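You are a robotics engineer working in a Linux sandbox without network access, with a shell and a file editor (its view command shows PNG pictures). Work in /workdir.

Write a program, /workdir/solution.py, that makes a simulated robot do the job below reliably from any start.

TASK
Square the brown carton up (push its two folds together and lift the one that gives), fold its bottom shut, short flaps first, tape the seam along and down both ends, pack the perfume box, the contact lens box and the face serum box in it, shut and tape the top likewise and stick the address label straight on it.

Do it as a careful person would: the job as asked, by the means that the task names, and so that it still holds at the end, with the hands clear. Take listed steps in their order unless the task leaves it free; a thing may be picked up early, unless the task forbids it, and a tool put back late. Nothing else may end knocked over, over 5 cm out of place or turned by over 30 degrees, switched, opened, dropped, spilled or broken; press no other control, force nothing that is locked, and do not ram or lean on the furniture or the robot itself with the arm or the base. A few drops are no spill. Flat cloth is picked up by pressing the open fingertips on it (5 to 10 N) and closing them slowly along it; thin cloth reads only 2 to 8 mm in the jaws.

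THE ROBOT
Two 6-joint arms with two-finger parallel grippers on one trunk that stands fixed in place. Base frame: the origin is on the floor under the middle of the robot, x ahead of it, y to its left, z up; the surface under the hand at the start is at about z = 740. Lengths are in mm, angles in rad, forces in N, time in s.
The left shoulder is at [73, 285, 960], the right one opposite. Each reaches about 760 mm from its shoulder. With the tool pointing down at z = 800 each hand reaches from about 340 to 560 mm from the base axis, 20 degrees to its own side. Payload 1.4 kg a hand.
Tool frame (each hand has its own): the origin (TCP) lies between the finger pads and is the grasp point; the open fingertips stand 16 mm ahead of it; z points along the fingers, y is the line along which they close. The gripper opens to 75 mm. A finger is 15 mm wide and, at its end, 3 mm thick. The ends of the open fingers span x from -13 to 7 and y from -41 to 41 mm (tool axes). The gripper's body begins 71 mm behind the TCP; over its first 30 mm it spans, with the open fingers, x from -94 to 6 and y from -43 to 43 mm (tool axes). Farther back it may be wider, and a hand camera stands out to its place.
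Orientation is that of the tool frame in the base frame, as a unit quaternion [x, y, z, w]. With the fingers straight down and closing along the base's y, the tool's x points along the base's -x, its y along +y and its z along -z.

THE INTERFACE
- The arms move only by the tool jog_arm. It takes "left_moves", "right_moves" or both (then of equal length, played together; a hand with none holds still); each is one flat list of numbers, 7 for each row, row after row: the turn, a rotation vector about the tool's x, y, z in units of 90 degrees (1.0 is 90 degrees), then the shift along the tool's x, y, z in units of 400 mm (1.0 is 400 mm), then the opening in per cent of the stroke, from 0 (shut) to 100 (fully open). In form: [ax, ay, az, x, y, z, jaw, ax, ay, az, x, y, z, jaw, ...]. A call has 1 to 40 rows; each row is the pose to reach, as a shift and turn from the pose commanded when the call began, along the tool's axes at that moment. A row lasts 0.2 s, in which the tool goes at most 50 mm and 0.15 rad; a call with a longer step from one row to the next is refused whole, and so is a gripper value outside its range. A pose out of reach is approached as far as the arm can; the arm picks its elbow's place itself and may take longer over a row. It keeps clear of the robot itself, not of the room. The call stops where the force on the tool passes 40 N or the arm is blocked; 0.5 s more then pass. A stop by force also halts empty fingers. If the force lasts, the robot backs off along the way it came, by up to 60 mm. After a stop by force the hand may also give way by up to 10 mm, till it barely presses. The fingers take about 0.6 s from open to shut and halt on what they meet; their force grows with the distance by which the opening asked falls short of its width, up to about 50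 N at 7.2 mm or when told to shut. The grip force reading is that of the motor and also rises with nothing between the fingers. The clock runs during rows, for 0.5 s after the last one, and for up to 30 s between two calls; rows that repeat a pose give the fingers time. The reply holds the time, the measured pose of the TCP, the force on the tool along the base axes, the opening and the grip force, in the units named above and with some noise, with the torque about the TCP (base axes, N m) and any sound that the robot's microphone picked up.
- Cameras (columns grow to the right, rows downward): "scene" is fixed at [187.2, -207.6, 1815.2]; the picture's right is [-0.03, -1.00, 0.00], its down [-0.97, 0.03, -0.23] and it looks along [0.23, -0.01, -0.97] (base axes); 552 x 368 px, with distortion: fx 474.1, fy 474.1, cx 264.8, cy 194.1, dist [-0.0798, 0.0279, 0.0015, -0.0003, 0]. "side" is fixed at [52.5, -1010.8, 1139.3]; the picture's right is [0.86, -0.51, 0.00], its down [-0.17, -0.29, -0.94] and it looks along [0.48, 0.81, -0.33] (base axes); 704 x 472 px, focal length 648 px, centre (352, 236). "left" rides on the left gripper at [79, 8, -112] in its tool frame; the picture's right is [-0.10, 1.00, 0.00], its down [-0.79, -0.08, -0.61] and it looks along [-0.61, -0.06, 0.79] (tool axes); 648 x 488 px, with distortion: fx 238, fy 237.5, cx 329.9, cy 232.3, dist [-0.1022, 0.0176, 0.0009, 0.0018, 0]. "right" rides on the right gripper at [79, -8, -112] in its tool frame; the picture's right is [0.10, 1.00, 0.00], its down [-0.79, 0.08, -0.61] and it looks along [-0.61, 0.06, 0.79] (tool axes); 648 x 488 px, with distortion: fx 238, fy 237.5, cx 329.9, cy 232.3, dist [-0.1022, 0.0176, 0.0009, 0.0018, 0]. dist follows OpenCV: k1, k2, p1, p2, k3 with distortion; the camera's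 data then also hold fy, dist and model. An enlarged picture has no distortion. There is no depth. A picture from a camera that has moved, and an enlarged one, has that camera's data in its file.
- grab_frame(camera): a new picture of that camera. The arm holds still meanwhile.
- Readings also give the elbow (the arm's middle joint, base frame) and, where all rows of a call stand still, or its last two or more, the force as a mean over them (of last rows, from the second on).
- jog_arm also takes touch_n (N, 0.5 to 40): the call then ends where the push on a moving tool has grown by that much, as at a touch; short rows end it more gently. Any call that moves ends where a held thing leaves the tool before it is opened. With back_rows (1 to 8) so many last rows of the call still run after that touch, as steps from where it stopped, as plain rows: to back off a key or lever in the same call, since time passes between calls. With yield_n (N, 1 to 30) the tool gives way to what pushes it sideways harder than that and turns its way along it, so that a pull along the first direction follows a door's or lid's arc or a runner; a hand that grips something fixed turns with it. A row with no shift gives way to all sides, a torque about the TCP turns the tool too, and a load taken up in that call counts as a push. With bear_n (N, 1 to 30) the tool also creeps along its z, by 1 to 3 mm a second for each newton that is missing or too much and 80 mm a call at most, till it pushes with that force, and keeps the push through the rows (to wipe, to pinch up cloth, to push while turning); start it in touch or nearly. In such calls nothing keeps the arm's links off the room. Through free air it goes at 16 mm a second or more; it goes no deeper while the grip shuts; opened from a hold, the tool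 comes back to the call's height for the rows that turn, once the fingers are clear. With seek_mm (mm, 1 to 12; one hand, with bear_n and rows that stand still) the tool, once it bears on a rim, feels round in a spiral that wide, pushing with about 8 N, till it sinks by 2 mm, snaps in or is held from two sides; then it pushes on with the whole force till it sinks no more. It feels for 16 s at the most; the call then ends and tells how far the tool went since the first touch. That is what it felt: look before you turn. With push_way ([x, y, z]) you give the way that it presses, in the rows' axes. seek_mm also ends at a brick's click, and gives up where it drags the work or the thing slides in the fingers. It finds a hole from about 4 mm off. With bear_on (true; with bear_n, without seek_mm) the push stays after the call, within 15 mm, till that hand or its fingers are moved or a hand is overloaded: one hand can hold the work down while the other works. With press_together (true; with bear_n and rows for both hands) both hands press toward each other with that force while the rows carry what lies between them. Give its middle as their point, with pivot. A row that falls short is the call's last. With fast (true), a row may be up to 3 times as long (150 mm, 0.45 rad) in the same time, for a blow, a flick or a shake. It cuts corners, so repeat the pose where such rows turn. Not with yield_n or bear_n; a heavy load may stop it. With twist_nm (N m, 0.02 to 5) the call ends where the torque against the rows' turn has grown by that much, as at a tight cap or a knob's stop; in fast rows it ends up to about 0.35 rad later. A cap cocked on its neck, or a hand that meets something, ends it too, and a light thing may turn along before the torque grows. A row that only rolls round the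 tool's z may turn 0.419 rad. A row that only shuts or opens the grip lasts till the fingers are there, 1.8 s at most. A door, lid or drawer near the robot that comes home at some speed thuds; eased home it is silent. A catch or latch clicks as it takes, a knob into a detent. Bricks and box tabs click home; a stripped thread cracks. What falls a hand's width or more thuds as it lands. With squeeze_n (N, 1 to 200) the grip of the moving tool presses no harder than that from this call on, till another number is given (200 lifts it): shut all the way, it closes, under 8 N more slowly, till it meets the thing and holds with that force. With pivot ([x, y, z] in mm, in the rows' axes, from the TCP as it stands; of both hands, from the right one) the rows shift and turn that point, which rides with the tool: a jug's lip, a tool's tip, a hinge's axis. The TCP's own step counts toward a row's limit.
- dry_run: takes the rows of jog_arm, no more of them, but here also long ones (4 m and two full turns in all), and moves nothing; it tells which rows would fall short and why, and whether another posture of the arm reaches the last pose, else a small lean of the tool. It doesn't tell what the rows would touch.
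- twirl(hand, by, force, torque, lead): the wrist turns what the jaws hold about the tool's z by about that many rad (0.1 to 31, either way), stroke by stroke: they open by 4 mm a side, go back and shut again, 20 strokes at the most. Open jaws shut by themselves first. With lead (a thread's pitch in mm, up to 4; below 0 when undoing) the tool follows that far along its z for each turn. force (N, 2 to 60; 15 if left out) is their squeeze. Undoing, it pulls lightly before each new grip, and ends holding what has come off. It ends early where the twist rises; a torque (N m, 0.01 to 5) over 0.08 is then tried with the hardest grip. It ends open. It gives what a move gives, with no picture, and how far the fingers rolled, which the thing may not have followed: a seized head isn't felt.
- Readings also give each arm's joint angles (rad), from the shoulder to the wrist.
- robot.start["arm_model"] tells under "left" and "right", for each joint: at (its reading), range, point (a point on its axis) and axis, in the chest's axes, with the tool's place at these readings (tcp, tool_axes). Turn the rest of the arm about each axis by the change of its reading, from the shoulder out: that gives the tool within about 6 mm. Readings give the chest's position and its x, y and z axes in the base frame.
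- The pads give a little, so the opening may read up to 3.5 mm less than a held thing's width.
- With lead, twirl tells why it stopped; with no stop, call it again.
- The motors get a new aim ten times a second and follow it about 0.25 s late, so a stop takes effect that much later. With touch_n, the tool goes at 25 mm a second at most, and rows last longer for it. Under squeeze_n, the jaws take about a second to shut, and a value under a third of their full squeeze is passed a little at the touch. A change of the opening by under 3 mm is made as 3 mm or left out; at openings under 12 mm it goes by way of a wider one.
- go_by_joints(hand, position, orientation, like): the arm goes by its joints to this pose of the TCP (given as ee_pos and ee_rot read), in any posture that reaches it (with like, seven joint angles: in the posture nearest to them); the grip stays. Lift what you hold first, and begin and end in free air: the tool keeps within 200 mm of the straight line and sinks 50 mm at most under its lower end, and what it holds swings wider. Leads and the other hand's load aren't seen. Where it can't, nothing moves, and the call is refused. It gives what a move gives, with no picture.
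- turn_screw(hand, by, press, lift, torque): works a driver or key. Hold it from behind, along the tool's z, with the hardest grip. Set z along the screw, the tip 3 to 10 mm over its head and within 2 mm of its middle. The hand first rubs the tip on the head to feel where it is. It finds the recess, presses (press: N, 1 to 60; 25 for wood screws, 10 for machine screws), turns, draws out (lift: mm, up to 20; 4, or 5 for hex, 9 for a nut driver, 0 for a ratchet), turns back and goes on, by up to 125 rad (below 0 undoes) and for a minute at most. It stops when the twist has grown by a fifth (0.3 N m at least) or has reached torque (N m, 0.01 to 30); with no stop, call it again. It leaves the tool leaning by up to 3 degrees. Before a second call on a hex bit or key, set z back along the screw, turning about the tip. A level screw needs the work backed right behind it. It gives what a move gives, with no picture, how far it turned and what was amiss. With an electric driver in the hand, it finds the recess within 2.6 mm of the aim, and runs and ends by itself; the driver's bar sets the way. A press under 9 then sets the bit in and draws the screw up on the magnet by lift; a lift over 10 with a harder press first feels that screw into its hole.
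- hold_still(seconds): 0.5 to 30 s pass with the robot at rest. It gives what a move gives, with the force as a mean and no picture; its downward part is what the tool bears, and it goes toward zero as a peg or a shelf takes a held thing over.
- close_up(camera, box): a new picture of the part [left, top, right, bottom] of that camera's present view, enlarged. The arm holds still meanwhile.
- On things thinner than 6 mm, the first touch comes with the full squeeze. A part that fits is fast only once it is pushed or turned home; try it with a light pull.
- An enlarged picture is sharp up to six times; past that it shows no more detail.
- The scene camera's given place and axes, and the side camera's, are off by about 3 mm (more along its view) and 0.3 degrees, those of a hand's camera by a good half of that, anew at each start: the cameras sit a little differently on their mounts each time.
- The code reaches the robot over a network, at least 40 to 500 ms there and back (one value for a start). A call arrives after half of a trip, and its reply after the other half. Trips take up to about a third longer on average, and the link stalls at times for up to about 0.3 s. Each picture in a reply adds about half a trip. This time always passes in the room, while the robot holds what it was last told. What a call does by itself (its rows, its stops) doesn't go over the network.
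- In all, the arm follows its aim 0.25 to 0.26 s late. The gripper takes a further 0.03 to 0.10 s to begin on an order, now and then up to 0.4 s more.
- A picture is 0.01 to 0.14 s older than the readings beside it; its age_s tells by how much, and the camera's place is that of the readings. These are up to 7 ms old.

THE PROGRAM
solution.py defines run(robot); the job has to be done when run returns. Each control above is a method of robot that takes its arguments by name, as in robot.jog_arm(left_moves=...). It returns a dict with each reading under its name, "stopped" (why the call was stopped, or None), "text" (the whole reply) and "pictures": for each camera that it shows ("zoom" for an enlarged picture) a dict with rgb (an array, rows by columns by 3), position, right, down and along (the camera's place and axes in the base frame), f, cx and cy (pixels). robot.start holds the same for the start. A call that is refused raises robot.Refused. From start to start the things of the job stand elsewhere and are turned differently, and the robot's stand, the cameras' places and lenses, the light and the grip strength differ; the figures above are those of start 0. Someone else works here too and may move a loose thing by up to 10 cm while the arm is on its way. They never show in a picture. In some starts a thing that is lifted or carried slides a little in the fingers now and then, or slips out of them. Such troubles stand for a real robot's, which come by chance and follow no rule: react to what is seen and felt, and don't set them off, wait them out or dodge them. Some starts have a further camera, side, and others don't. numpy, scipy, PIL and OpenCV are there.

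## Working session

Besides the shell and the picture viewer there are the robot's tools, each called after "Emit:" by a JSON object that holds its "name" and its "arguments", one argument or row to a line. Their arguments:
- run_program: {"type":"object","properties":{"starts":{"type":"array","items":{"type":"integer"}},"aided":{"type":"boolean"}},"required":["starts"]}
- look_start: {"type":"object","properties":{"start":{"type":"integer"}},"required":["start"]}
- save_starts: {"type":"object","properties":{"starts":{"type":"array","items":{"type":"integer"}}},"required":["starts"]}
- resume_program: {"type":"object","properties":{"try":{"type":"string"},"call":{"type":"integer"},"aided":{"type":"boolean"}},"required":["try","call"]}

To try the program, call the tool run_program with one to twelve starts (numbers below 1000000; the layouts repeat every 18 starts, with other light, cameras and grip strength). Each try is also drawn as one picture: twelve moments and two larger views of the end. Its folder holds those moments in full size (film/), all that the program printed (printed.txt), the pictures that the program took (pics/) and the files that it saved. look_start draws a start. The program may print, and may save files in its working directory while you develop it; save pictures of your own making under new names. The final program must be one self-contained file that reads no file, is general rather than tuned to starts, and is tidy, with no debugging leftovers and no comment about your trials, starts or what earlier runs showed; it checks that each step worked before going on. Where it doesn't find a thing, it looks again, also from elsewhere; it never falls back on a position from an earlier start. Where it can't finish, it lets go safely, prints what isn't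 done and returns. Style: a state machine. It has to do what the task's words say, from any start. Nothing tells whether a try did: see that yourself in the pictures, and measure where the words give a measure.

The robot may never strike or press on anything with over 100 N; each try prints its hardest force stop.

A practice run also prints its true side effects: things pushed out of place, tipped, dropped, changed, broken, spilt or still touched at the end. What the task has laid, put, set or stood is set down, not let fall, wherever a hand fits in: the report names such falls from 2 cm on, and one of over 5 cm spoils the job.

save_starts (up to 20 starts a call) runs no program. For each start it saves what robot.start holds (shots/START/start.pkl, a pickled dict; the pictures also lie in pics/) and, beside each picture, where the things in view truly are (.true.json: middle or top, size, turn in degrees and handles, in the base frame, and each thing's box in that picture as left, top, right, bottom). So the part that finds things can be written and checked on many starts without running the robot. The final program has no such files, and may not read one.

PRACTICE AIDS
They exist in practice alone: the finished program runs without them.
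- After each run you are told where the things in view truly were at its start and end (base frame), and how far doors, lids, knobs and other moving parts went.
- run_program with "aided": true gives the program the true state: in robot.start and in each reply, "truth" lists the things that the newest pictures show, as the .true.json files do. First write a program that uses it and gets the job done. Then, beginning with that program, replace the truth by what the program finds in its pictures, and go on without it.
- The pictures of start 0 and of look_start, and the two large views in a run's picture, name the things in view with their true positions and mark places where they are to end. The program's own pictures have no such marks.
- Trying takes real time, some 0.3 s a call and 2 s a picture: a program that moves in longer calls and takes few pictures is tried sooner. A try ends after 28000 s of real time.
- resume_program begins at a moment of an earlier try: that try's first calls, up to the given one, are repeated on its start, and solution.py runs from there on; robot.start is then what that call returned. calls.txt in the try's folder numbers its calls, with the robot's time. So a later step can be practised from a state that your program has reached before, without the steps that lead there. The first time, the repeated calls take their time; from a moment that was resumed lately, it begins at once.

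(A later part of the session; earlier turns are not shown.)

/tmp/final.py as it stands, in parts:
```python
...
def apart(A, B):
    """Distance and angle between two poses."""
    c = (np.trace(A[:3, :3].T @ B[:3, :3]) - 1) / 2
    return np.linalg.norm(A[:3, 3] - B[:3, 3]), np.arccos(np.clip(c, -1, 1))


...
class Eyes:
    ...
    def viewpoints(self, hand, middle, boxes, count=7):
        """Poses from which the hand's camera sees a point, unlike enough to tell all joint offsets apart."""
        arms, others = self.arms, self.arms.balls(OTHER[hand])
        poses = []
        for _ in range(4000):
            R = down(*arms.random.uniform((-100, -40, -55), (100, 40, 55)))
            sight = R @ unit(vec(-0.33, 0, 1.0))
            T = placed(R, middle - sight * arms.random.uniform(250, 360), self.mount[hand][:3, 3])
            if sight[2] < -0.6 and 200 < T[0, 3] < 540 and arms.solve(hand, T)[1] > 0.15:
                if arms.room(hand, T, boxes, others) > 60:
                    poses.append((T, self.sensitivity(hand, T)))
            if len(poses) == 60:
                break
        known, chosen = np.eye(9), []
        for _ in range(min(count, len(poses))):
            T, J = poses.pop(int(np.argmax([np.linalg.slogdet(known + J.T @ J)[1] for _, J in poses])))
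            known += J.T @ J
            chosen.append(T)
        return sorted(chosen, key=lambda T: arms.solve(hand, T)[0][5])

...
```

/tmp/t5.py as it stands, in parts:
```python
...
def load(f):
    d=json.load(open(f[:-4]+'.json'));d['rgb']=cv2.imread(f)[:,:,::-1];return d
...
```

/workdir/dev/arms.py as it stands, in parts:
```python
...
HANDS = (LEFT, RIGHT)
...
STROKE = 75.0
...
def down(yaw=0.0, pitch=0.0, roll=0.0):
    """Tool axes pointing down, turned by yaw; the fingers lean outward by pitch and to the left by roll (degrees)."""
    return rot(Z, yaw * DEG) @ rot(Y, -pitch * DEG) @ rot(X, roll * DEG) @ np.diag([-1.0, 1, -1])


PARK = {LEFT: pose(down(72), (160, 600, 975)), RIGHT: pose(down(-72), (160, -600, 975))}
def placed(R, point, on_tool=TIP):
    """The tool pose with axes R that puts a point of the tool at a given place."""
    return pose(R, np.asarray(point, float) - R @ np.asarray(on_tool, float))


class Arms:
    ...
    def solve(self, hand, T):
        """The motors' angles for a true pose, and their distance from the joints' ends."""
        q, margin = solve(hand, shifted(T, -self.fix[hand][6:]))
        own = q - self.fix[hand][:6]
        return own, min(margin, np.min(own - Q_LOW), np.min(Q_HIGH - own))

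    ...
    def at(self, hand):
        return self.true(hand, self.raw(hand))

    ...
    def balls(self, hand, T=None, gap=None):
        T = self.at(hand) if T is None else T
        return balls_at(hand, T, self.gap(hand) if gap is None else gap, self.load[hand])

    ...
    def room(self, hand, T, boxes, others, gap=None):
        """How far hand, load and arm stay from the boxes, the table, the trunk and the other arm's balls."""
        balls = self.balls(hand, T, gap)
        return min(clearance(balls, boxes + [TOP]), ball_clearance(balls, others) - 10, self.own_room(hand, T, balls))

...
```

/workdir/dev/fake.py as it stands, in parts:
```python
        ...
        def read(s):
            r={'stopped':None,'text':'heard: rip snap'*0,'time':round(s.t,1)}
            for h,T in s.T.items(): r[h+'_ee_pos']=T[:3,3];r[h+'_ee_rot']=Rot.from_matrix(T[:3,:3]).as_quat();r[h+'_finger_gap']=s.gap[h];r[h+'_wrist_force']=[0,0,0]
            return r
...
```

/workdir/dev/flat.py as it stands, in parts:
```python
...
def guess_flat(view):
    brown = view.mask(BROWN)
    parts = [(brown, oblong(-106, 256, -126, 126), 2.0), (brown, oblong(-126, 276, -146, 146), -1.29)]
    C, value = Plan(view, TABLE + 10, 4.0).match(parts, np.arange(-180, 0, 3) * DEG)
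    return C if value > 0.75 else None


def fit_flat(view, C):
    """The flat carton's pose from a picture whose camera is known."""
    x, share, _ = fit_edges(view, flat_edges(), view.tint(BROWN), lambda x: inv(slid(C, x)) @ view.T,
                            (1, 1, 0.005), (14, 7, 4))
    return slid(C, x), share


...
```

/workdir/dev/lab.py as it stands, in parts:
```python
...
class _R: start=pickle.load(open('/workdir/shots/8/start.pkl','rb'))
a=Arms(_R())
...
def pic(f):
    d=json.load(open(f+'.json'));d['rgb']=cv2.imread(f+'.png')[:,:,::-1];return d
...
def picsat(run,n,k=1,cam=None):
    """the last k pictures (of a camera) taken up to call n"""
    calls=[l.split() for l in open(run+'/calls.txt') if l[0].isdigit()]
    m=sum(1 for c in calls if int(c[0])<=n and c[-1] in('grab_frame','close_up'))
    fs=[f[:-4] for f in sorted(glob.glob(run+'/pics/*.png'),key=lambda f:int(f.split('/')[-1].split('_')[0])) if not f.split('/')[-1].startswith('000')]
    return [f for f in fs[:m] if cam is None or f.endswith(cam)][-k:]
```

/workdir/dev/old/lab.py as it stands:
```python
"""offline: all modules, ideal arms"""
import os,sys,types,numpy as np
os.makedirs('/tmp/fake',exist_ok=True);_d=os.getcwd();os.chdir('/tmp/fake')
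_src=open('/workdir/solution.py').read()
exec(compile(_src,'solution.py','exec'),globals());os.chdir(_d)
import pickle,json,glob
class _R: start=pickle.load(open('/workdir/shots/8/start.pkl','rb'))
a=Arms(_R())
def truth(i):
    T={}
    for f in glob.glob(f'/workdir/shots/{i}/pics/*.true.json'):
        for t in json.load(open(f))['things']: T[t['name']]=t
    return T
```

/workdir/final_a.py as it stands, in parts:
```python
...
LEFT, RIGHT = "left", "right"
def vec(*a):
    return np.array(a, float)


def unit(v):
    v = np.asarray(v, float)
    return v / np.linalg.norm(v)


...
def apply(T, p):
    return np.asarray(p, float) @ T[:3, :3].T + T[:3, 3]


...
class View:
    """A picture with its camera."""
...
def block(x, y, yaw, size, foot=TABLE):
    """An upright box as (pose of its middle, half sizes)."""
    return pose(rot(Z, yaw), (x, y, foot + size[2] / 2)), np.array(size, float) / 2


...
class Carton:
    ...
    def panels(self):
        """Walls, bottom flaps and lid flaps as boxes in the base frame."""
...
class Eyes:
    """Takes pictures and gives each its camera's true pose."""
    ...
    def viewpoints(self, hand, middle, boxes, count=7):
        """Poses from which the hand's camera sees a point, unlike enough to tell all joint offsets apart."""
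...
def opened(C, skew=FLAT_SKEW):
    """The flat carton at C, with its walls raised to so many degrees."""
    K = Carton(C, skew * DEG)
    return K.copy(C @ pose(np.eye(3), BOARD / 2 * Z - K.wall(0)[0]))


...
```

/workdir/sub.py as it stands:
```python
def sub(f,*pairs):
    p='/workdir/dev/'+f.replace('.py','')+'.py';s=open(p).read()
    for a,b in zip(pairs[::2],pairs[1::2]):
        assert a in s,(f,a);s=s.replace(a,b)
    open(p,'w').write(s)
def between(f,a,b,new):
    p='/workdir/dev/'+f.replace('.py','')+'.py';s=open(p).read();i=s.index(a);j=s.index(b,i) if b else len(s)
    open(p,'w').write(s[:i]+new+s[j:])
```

```bash
cd /workdir; cat > /tmp/v.py <<'E'
exec(open('/workdir/dev/lab.py').read())
import time
E=Eyes(_R(),a)
f=picsat('runs/100_start5004',3,1,'scene')[0]
v=View(pic(f));C=guess_flat(v);z=View(pic(picsat('runs/100_start5004',4,1)[0]),white=v.white);C,sh=fit_flat(z,C)
K=opened(C);print(C[:3,3],K.yaw,sh,apply(C,(75,0,10)))
far = max(T[0, 3] + np.abs(T[0, :3]) @ half for T, half in K.panels())
boxes=[block(max(far + 10, 600) + 250, -210, 0, (500, 540, 400)),block(500, 0, 0, (700, 1600, 80))]
for h in HANDS: a.aim
print(a.at(LEFT)[:3,3],a.at(RIGHT)[:3,3],PARK)
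for h in HANDS:
    t=time.time();print(h,len(E.viewpoints(h,apply(C,(75,0,10)),boxes,100)),time.time()-t)
for i in range(18):
    st=pickle.load(open(f'shots/{i}/start.pkl','rb'));v=View(st['pictures']['scene']);C=guess_flat(v)
    print(i,None if C is None else apply(C,(75,0,10)).round())
E
python3 /tmp/v.py; grep -n "def fit_camera" -A32 dev/flat.py; sed -n 1,200p dev/arms.py | grep -n "def "
```

```text
[ 453.84960458 -288.03835933  740.        ] 15.2832633286547 0.7241379310344828 [ 473.61895072 -360.38594363  750.        ]
[373.2 219.6 955.8] [ 306.6 -132.   955.6] {'left': array([[-3.09016994e-01, -9.51056516e-01,  0.00000000e+00,
         1.60000000e+02],
       [-9.51056516e-01,  3.09016994e-01,  0.00000000e+00,
         6.00000000e+02],
       [ 0.00000000e+00,  0.00000000e+00, -1.00000000e+00,
         9.75000000e+02],
       [ 0.00000000e+00,  0.00000000e+00,  0.00000000e+00,
         1.00000000e+00]]), 'right': array([[-3.09016994e-01,  9.51056516e-01,  0.00000000e+00,
         1.60000000e+02],
       [ 9.51056516e-01,  3.09016994e-01,  0.00000000e+00,
        -6.00000000e+02],
       [ 0.00000000e+00,  0.00000000e+00, -1.00000000e+00,
         9.75000000e+02],
       [ 0.00000000e+00,  0.00000000e+00,  0.00000000e+00,
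         1.00000000e+00]])}
left 0 0.3318297863006592
right 60 0.2583925724029541
0 None
1 [ 551. -217.  750.]
2 [ 511. -234.  750.]
3 [ 522. -161.  750.]
4 [ 404. -133.  750.]
5 [ 457. -264.  750.]
6 None
7 [ 408. -137.  750.]
8 None
9 None
10 [ 347. -129.  750.]
11 [ 448. -253.  750.]
12 None
13 None
14 None
15 [ 400. -208.  750.]
16 [ 408. -184.  750.]
17 None
32:def fit_camera(view, C, reaches=(32, 20, 10, 5, 3)):
33-    """A camera's pose from its picture of the flat carton."""
34-    start = inv(C) @ view.T
35-    x, share, normal = fit_edges(view, flat_edges(), view.tint(BROWN), lambda x: nudged(start, x),
36-                                 (0.005,) * 3 + (1,) * 3, reaches)
37-    return nudged(view.T, x), share, normal
28:def down(yaw=0.0, pitch=0.0, roll=0.0):
36:def placed(R, point, on_tool=TIP):
44:    def __init__(self, robot):
56:    def raw(self, hand):
59:    def joints(self, hand):
62:    def true(self, hand, T, fix=None):
66:    def solve(self, hand, T):
72:    def forward(self, hand, q):
75:    def at(self, hand):
78:    def aim(self, hand):
81:    def miss(self, hand, T=None):
85:    def gap(self, hand):
88:    def force(self, hand):
91:    def balls(self, hand, T=None, gap=None):
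95:    def rest(self, seconds=0.5):
98:    def play(self, paths, jaws=None, **options):
131:    def regain(self, hand):
142:    def follow(self, ways, speed=150.0, spin=0.5, jaws=None, **options):
162:    def move(self, hand, *way, **options):
165:    def shift(self, hand, by, **options):
168:    def lower(self, hand, poses, speed=70.0):
177:    def back_off(self, hand, way=None):
182:        def free(P):
191:    def grip(self, hand, opening, **options):
195:    def settle(self, goals, within=0.6, tries=3):
```

```bash
cd /workdir; cat > /tmp/v.py <<'E'
exec(open('/workdir/dev/lab.py').read())
E=Eyes(_R(),a)
others=a.balls(RIGHT,PARK[RIGHT],STROKE)
boxes=[block(900, -210, 0, (500, 540, 400)),block(500, 0, 0, (700, 1600, 80))]
for mid in [(400,-140),(450,-250),(550,-217),(474,-360),(560,-380),(420,-420),(600,-250)]:
    row=[]
    for lo in (250,300,350,400,450):
        n=0
        for _ in range(3000):
            R = down(*a.random.uniform((-100, -40, -55), (100, 40, 55)))
            sight = R @ unit(vec(-0.33, 0, 1.0))
            T = placed(R, vec(*mid,750) - sight * a.random.uniform(lo, lo+110), E.mount[LEFT][:3, 3])
            if sight[2] < -0.6 and 200 < T[0, 3] < 540 and a.solve(LEFT, T)[1] > 0.15 and a.room(LEFT, T, boxes, others) > 60: n+=1
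        row.append(n)
    print(mid,row)
E
python3 /tmp/v.py; grep -h "calibrated" runs/097_*/log.txt | cut -c1-150; sed -n 1,75p dev/arms.py
```

```text
(400, -140) [157, 282, 309, 306, 198]
(450, -250) [31, 84, 156, 161, 179]
(550, -217) [10, 61, 100, 133, 128]
(474, -360) [0, 14, 33, 54, 66]
(560, -380) [0, 5, 11, 18, 24]
(420, -420) [0, 10, 28, 37, 34]
(600, -250) [1, 18, 56, 63, 83]
  . calibrated left 1 [0.2] 0.08
  . calibrated left 4 [0.7 0.7 2.  1.3] 0.04
  . calibrated right 7 [1.2 1.  0.9 0.7 2.9 2.4 1. ] 0.06
  . calibrated left 5 [1.3 1.7 0.8 2.  1.3] 0.1
  . calibrated right 7 [3.1 2.  2.1 1.7 1.3 2.4 2.6] 0.07
  . calibrated left 7 [1.2 0.6 1.6 2.2 1.3 1.3 1.4] 0.08
  . calibrated right 7 [0.7 1.6 1.8 3.  2.2 2.5 1.1] 0.07
  . calibrated left 7 [2.1 1.5 1.4 1.7 2.3 0.8 1.2] 0.06
  . calibrated right 7 [2.9 1.8 2.  2.8 1.3 1.1 1.8] 0.04
  . calibrated left 7 [2.1 1.6 1.  1.  1.6 1.3 1.5] 0.02
  . calibrated right 7 [2.1 2.  1.6 0.9 0.9 1.4 1.9] 0.03
  . calibrated left 7 [1.7 2.2 1.8 1.7 1.6 1.7 1.8] 0.12
  . calibrated right 7 [1.1 1.3 1.7 0.8 0.7 1.4 1. ] 0.16
  . calibrated left 5 [2.1 1.8 0.9 0.7 1.8] 0.14
  . calibrated right 7 [2.2 2.2 2.  1.8 2.  1.7 1.3] 0.07
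  . calibrated left 7 [1.8 1.7 0.9 1.6 2.2 1.5 1.8] 0.04
  . calibrated right 7 [1.4 0.7 1.4 1.  1.4 1.6 1.9] 0.06
  . calibrated left 7 [3.9 1.6 1.7 2.  1.4 1.3 1.8] 0.15
  . calibrated right 7 [2.9 1.6 2.2 1.8 3.  0.8 2. ] 0.08
  . calibrated left 7 [1.5 2.3 0.8 2.2 1.7 1.1 1.7] 0.03
  . calibrated right 7 [1.7 2.  1.1 2.4 1.2 1.4 1.4] 0.04
  . calibrated left 7 [2.6 1.8 1.9 2.  0.7 1.5 1.6] 0.64
  . calibrated right 7 [1.9 1.  0.6 1.2 1.7 1.2 2.8] 0.58
  . calibrated left 2 [0.9 0.8] 0.04
  . calibrated left 5 [1.6 0.7 0.9 1.9 1.6] 0.02
  . calibrated right 7 [1.1 0.9 0.7 0.9 1.8 1.4 1.6] 0.05

# ---------------------------------------------------------------- moving the arms

HANDS = (LEFT, RIGHT)
OTHER = {LEFT: RIGHT, RIGHT: LEFT}
STROKE = 75.0
# The shapes are drawn on the safe side: where nothing better is to be had, they may overlap by this much.
TIGHT = -5.5
STIFFNESS = vec(370, 370, 280, 20, 16, 15) * 1000
# The trunk: its slab, the arms' mounts and the mast; and the berth that the motors keep round it.
BODY = [block(30, 0, 0, (260, 850, 125)), *[block(*MOUNT[h][:2], 0, (104, 92, 250)) for h in HANDS], block(-35, 0, 0, (52, 52, 900))]
BERTH = [block(30, 0, 0, (278, 868, 130))] + BODY[1:]
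TOP = pose(np.eye(3), (900, 0, TABLE - 50)), vec(780, 1500, 50)


class Trouble(Exception):
    """A step can't go on as planned."""


class Stopped(Trouble):
    """The robot has ended a move early."""


class Spent(Trouble):
    """A step has failed too often."""


def down(yaw=0.0, pitch=0.0, roll=0.0):
    """Tool axes pointing down, turned by yaw; the fingers lean outward by pitch and to the left by roll (degrees)."""
    return rot(Z, yaw * DEG) @ rot(Y, -pitch * DEG) @ rot(X, roll * DEG) @ np.diag([-1.0, 1, -1])


PARK = {LEFT: pose(down(72), (160, 600, 975)), RIGHT: pose(down(-72), (160, -600, 975))}


def placed(R, point, on_tool=TIP):
    """The tool pose with axes R that puts a point of the tool at a given place."""
    return pose(R, np.asarray(point, float) - R @ np.asarray(on_tool, float))


class Arms:
    """Both arms, in true poses: what the motors read is corrected by each arm's joint offsets and shift."""

    def __init__(self, robot):
        self.robot, self.reading = robot, robot.start
        self.fix = {h: np.zeros(9) for h in HANDS}
        self.sent = {h: self.raw(h) for h in HANDS}
        self.jaw = {h: 100.0 for h in HANDS}
        self.load = {h: None for h in HANDS}
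        self.random = np.random.default_rng(0)
        self.heard = ""
        self.adrift = set()
        self.failures = Counter()
        self.guard = None

    def raw(self, hand):
        return pose(Rot.from_quat(self.reading[hand + "_ee_rot"]).as_matrix(), self.reading[hand + "_ee_pos"])

    def joints(self, hand):
        return np.delete(np.array(self.reading[hand + "_joint angles"], float), 2)

    def true(self, hand, T, fix=None):
        fix = self.fix[hand] if fix is None else fix
        return shifted(chain(hand, solve(hand, T)[0] + fix[:6])[0], fix[6:])

    def solve(self, hand, T):
        """The motors' angles for a true pose, and their distance from the joints' ends."""
        q, margin = solve(hand, shifted(T, -self.fix[hand][6:]))
        own = q - self.fix[hand][:6]
        return own, min(margin, np.min(own - Q_LOW), np.min(Q_HIGH - own))

    def forward(self, hand, q):
        return shifted(chain(hand, q + self.fix[hand][:6])[0], self.fix[hand][6:])

    def at(self, hand):
```

```bash
cd /workdir; cat > /tmp/e.py <<'E'
from sub import *
sub('eyes','''        """Poses from which the hand's camera sees a point, unlike enough to tell all joint offsets apart."""
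''','''        """Poses from which the hand's camera sees a point, unlike enough to tell all joint offsets apart.

        The longer the search goes on, the farther from the point they may lie.
        """
''','for _ in range(4000):','for n in range(10000):','sight * arms.random.uniform(250, 360), self','sight * (arms.random.uniform(250, 360) + min(n / 40, 180)), self')
E
PYTHONPATH=. python3 /tmp/e.py; python3 final.py; cat > /tmp/v.py <<'E'
exec(open('/workdir/dev/lab.py').read())
import time
E=Eyes(_R(),a)
_b=a.balls
a.balls=lambda h,T=None,gap=None:_b(h,PARK[h] if T is None else T,gap)
boxes=[block(900, -210, 0, (500, 540, 400)),block(500, 0, 0, (700, 1600, 80))]
for mid in [(400,-140),(450,-250),(550,-217),(474,-360),(560,-380),(420,-420),(600,-250),(350,-60)]:
  for h in HANDS:
    t=time.time();P=E.viewpoints(h,vec(*mid,750),boxes)
    print(mid,h,[round(np.linalg.norm((T@E.mount[h])[:3,3]-vec(*mid,750))) for T in P],round(time.time()-t,1))
E
python3 /tmp/v.py; cat /tmp/t.py /tmp/t2.py; ls runs/100_start5006 runs/100_start5006/film; ls runs/100_start5006/pics | tail -12
```

```text
undefined set()
unused set()
twice []
3177 lines; longest 140
(400, -140) left [333, 365, 366, 360, 305, 367, 347] 0.3
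(400, -140) right [312, 337, 348, 354, 332, 361, 296] 0.2
(450, -250) left [321, 369, 386, 400, 392, 385, 397] 0.4
(450, -250) right [364, 349, 342, 363, 329, 338, 334] 0.2
(550, -217) left [390, 346, 389, 388, 435, 372, 437] 0.4
(550, -217) right [345, 360, 332, 352, 332, 358, 363] 0.3
(474, -360) left [481, 363, 489, 405, 449, 482, 420] 0.6
(474, -360) right [336, 345, 359, 289, 353, 357, 348] 0.2
(560, -380) left [534, 528, 522, 507, 528, 381, 515] 0.8
(560, -380) right [339, 363, 371, 366, 299, 328, 380] 0.3
(420, -420) left [512, 491, 451, 468, 514, 352, 506] 0.8
(420, -420) right [338, 343, 365, 349, 279, 360, 346] 0.2
(600, -250) left [388, 381, 498, 491, 372, 432, 408] 0.5
(600, -250) right [345, 356, 354, 345, 372, 357, 382] 0.3
(350, -60) left [310, 349, 361, 334, 321, 329, 377] 0.2
(350, -60) right [333, 353, 280, 320, 369, 327, 332] 0.2
import glob,cv2,numpy as np,sys
run=sys.argv[1]
ims=[]
for d in sorted(glob.glob(f'runs/{run}_*')):
    f=sorted(glob.glob(d+'/v*_label.png'))
    if not f: continue
    im=cv2.resize(cv2.imread(f[-1]),(380,300));cv2.putText(im,d[-4:],(5,290),0,.8,(0,255,255),2);ims.append(im)
while len(ims)%4: ims.append(np.zeros_like(ims[0]))
cv2.imwrite('/tmp/a.png',np.vstack([np.hstack(ims[i:i+4]) for i in range(0,len(ims),4)]))
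import glob,cv2,numpy as np,sys
run=sys.argv[1]
ims=[]
for d in sorted(glob.glob(f'runs/{run}_*')):
    for f in sorted(glob.glob(d+'/v*_tail.png')):
        im=cv2.imread(f);h,w=im.shape[:2]
        im=cv2.resize(im,(190,143));cv2.putText(im,d[-4:]+' '+f[-12:-9],(3,138),0,.5,(0,255,255),1);ims.append(im)
while len(ims)%8: ims.append(np.zeros_like(ims[0]))
cv2.imwrite('/tmp/a.png',np.vstack([np.hstack(ims[i:i+8]) for i in range(0,len(ims),8)]))
runs/100_start5006:
calls.txt
film
film.png
pics
printed.txt
solution.py

runs/100_start5006/film:
00_0s.png
01_62s.png
02_120s.png
03_192s.png
04_348s.png
05_525s.png
06_817s.png
07_956s.png
08_1185s.png
09_1348s.png
10_1450s.png
11_1543s.png
969_right.json
969_right.png
978_right.json
978_right.png
984_scene.json
984_scene.png
985_zoom.json
985_zoom.png
986_scene.json
986_scene.png
987_zoom.json
987_zoom.png
```

```bash
cd /workdir; grep -n "def tail_taped" -A26 dev/*.py | cut -d- -f3- ; grep -n "def seam_taped" -A16 dev/*.py | cut -d- -f3-; python3 - <<'E'
import glob,json
fs=sorted(glob.glob('runs/100_start5006/pics/*.json'),key=lambda f:int(f.split('/')[-1].split('_')[0]))
print(len(fs));s=''
for f in fs[20:]:
    d=json.load(open(f));n=f.split('/')[-1][:-5]
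    s+=f" {n}"+(f"({d['f']:.0f})" if 'zoom' in n else f"[{d['along'][2]:.1f}]" if 'scene' not in n else '')
print(s)
E
```

```text
dev/tape.py:208:def tail_taped(eyes, K, hand, boxes):
    """The share of tape, as the hand's camera sees it, on the upper part of the end wall on its side."""
    own = SIDE[hand] * K.left
    wall = pose(frame(own, -Z), K.middle + HALF[0] * own + HALF[1] * Z)
    eyes.go_looking(hand, wall[:3, 3] - 20 * Z, -own - 0.8 * Z, (200, 240, 170), boxes)
    view = eyes.look(hand)
    keep(view, "tail")
    return tape_share(view, wall, 10, 34)
dev/tape.py:202:def seam_taped(view, K):
    """The share of tape on the piece of the seam that shows least of it."""
    top = pose(frame(Z, K.left), K.middle + HALF[1] * Z)
    return min(tape_share(view, top, s - 5, s + 5) for s in range(-95, 96, 10))


def tail_taped(eyes, K, hand, boxes):
    """The share of tape, as the hand's camera sees it, on the upper part of the end wall on its side."""
    own = SIDE[hand] * K.left
    wall = pose(frame(own, -Z), K.middle + HALF[0] * own + HALF[1] * Z)
    eyes.go_looking(hand, wall[:3, 3] - 20 * Z, -own - 0.8 * Z, (200, 240, 170), boxes)
    view = eyes.look(hand)
    keep(view, "tail")
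    return tape_share(view, wall, 10, 34)
233
 038_right[-0.9] 041_right[-0.7] 043_right[-1.0] 046_right[-0.6] 048_scene 049_zoom(1366) 050_scene 051_scene 052_zoom(1571) 053_scene 054_zoom(2922) 055_scene 056_zoom(3018) 057_scene 058_zoom(3116) 059_scene 060_zoom(2889) 061_scene 062_scene 066_left[-1.0] 068_left[-1.0] 072_left[-1.0] 088_scene 089_zoom(3014) 092_right[-0.4] 096_right[-0.5] 106_right[-0.5] 114_scene 115_zoom(1571) 116_scene 117_zoom(1366) 118_scene 122_zoom(1284) 125_zoom(1284) 147_scene 148_zoom(1348) 149_scene 152_zoom(1260) 156_zoom(1260) 208_zoom(1202) 212_zoom(1202) 222_zoom(1162) 225_zoom(1162) 252_zoom(1162) 256_zoom(1162) 277_zoom(1162) 281_zoom(1162) 301_zoom(1162) 304_zoom(1162) 325_zoom(1162) 328_zoom(1162) 331_zoom(1162) 342_zoom(1161) 343_scene 344_zoom(1572) 347_right[-0.9] 350_right[-0.9] 359_right[-0.9] 361_right[-0.9] 363_right[-0.9] 365_zoom(1161) 369_zoom(1161) 377_right[0.4] 379_right[0.4] 381_right[0.4] 383_right[0.4] 385_right[0.4] 387_right[0.4] 389_right[0.4] 391_right[0.4] 393_right[0.4] 395_right[0.4] 397_right[0.4] 399_right[0.4] 401_right[0.4] 404_right[0.4] 406_right[0.4] 408_right[0.4] 415_right[0.4] 417_right[0.4] 419_right[0.3] 421_right[0.3] 423_right[0.3] 425_right[0.2] 428_right[0.1] 430_right[0.1] 432_right[0.1] 434_right[0.1] 436_right[0.1] 438_right[0.1] 440_right[0.2] 442_right[0.2] 444_right[0.3] 448_right[0.3] 450_right[-0.9] 457_zoom(1161) 460_left[-0.6] 463_right[-0.6] 466_zoom(1162) 470_zoom(1162) 480_zoom(1209) 484_zoom(1209) 492_zoom(1228) 493_zoom(1228) 494_scene 495_zoom(3018) 498_left[-1.0] 500_left[-1.0] 504_left[-1.0] 509_zoom(1228) 536_left[-0.9] 538_zoom(1228) 539_scene 540_zoom(3116) 541_scene 544_left[-0.9] 546_left[-0.9] 550_left[-0.9] 562_zoom(1228) 563_scene 564_zoom(2974) 567_left[-1.0] 569_left[-1.0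] 573_left[-1.0] 578_zoom(1228) 605_left[-0.9] 607_zoom(1228) 610_zoom(1228) 613_zoom(1228) 623_zoom(1217) 624_scene 625_zoom(3014) 628_left[-1.0] 630_left[-1.0] 634_left[-1.0] 639_zoom(1226) 659_left[-0.9] 661_zoom(1226) 665_zoom(1226) 690_zoom(1226) 693_zoom(1226) 712_zoom(1226) 716_zoom(1226) 719_zoom(1226) 729_zoom(1216) 732_zoom(1216) 752_zoom(1216) 755_zoom(1216) 774_zoom(1216) 778_zoom(1207) 781_zoom(1207) 791_zoom(1235) 792_scene 793_zoom(1572) 796_right[-0.9] 799_right[-0.9] 808_right[-0.9] 810_right[-0.9] 812_right[-0.9] 814_zoom(1227) 817_zoom(1227) 825_right[0.4] 827_right[0.4] 829_right[0.4] 831_right[0.4] 833_right[0.4] 835_right[0.4] 837_right[0.4] 839_right[0.4] 841_right[0.4] 843_right[0.4] 845_right[0.4] 847_right[0.4] 849_right[0.4] 851_right[0.4] 853_right[0.4] 855_right[0.4] 863_right[0.4] 865_right[0.4] 867_right[0.3] 869_right[0.3] 871_right[0.3] 873_right[0.2] 875_right[0.1] 877_right[0.1] 879_right[0.2] 881_right[0.2] 883_right[0.2] 885_right[0.3] 887_right[0.3] 891_right[0.4] 893_right[-0.9] 899_zoom(1227) 903_left[-0.5] 906_right[-0.5] 909_scene 910_zoom(2922) 913_zoom(1227) 915_scene 917_scene 927_left[-0.5] 929_zoom(1227) 960_zoom(1227) 961_zoom(2024) 962_scene 963_zoom(1572) 966_right[-0.5] 969_right[-0.5] 978_right[-0.5] 984_scene 985_zoom(1572) 986_scene 987_zoom(1572)
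```

```bash
cd /workdir; cat > verify.py <<'E'
"""tiles, for each try of a batch: seam and both tails of the bottom and of the top (last strip each), the last look inside, and the label"""
import glob,json,sys,cv2,numpy as np
W,H=200,150
def row(d):
    fs=[f[:-5] for f in sorted(glob.glob(d+'/pics/*.json'),key=lambda f:int(f.split('/')[-1].split('_')[0])) if '.true' not in f]
    D=[json.load(open(f+'.json')) for f in fs];cam=[f.split('_')[-1] for f in fs]
    checks=[];taped=False;inside=None
    for i,c in enumerate(cam):
        if c=='right' and D[i]['along'][2]>0.05: taped=True
        if taped and c=='left' and i+1<len(cam) and cam[i+1]=='right' and cam[i-1]=='zoom' and D[i]['along'][2]>-0.9:
            checks.append(i);taped=False
    looks=[i for i,c in enumerate(cam) if c=='left' and checks and checks[0]<i<checks[-1] and D[i]['along'][2]<-0.8]
    def im(i,crop=1.0):
        if i is None: return np.zeros((H,W,3),np.uint8)
        p=cv2.imread(fs[i]+'.png');h,w=p.shape[:2];a,b=int(w*(1-crop)/2),int(h*(1-crop)/2)
        return cv2.resize(p[b:h-b,a:w-a],(W,H),interpolation=cv2.INTER_AREA)
    last=looks[-1] if looks else None
    bottom=[i for i in checks if last and i<last][-1:] or checks[:1];top=[i for i in checks if last and i>last][-1:]
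    label=[i for i,c in enumerate(cam) if c=='zoom' and 1800<D[i]['f']<2350][-1:]
    t=[]
    for group in (bottom,top):
        t+=[im(group[0]-1,.6),im(group[0],.6),im(group[0]+1,.6)] if group else [im(None)]*3
        if group is bottom: t.append(im(last,.8))
    t.append(im(label[0] if label else None,.9))
    r=np.hstack(t);cv2.putText(r,d.split('start')[-1]+f' x{len(checks)}',(3,H-6),0,.55,(0,255,255),2);return r
ds=[d for run in sys.argv[1:] for d in sorted(glob.glob(f'runs/{run}*'))]
rows=[row(d) for d in ds]
for k,name in enumerate('ab'):
    if rows[6*k:6*k+6]: cv2.imwrite(f'/tmp/{name}.png',np.vstack(rows[6*k:6*k+6]))
E
python3 verify.py 100_
```

```text
(no output)
```

View /tmp/a.png

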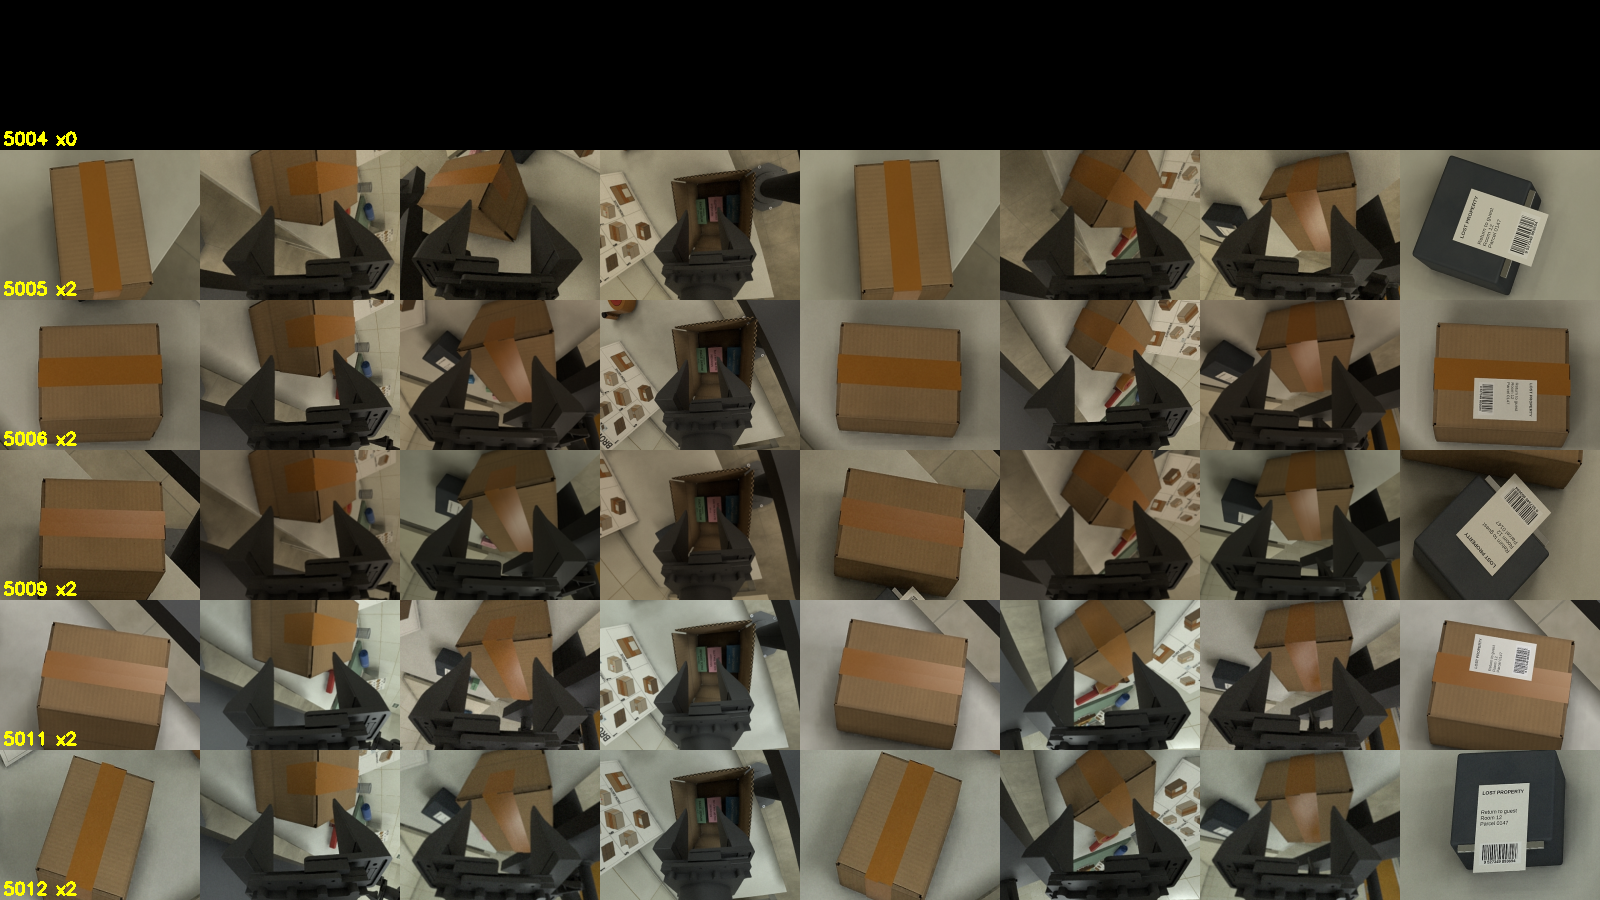

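View /tmp/b.png

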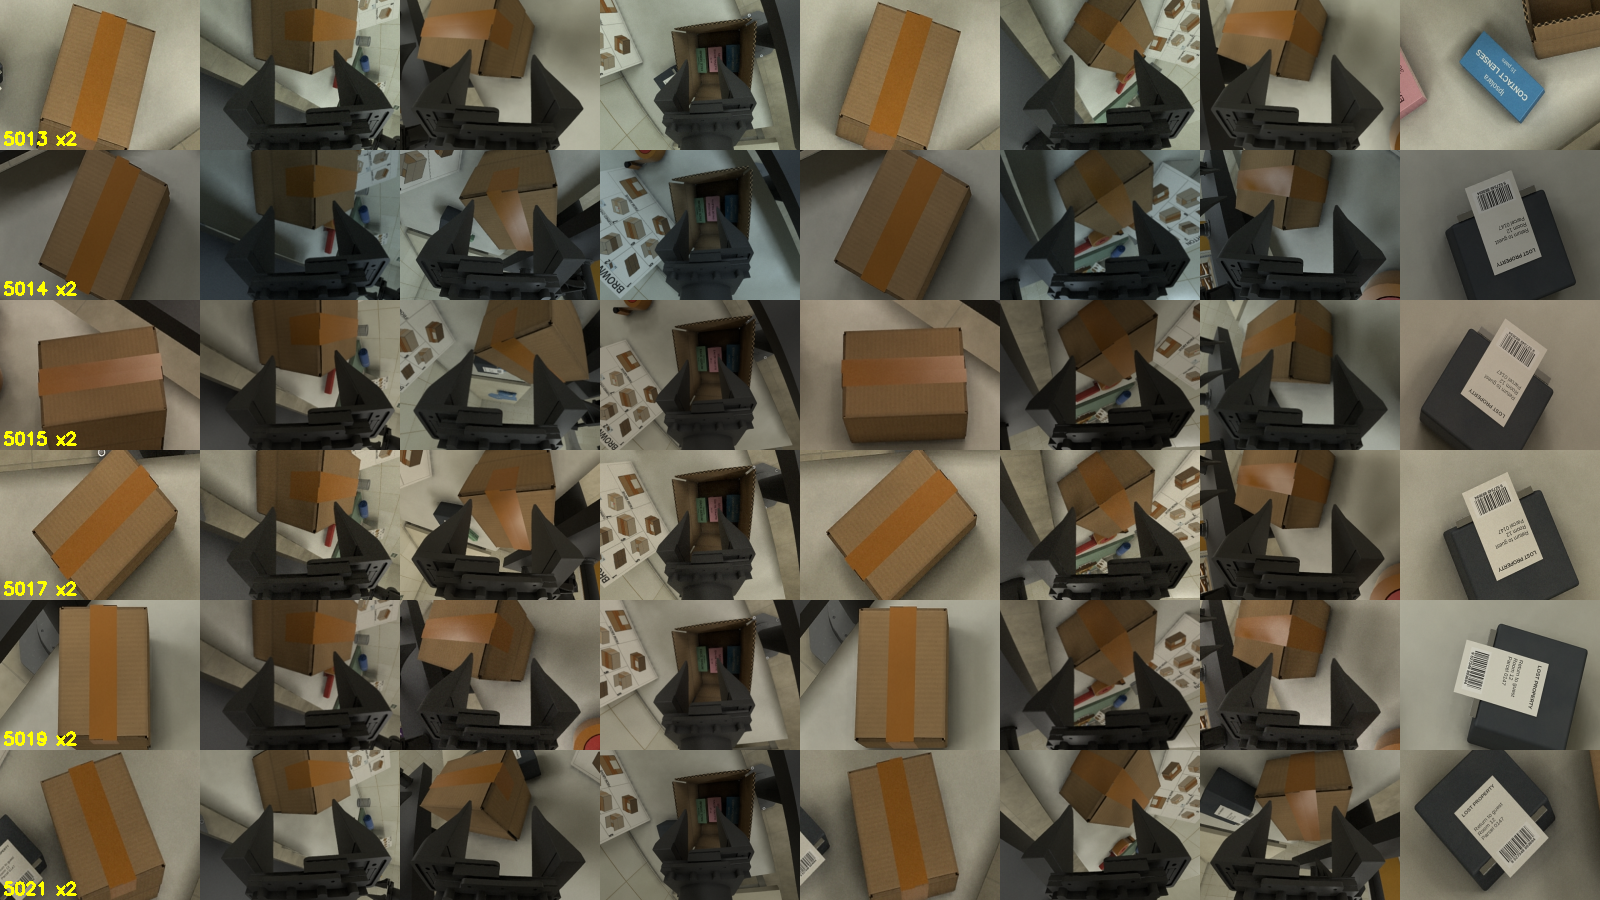

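```bash
cd /workdir; python3 - <<'E'
s=open('verify.py').read()
s=s.replace("if c=='zoom' and 1800<D[i]['f']<2350][-1:]","if c=='zoom' and cam[i-1]=='zoom' and D[i]['f']>1.4*D[i-1]['f'] and checks and i>checks[-1]][-1:]")
s+="cv2.imwrite('/tmp/c.png',np.vstack([np.hstack([cv2.resize(r[:,-W:],(W*4//3,H*4//3)) for r in (rows+rows[:1]*12)[k:k+6]]) for k in (0,6)]))\n"
open('verify.py','w').write(s)
E
python3 verify.py 100_; cp solution.py final_b.py; diff final_a.py final_b.py
```

```text
1275c1275,1278
<         """Poses from which the hand's camera sees a point, unlike enough to tell all joint offsets apart."""
---
>         """Poses from which the hand's camera sees a point, unlike enough to tell all joint offsets apart.
> 
>         The longer the search goes on, the farther from the point they may lie.
>         """
1278c1281
<         for _ in range(4000):
---
>         for n in range(10000):
1281c1284
<             T = placed(R, middle - sight * arms.random.uniform(250, 360), self.mount[hand][:3, 3])
---
>             T = placed(R, middle - sight * (arms.random.uniform(250, 360) + min(n / 40, 180)), self.mount[hand][:3, 3])
```

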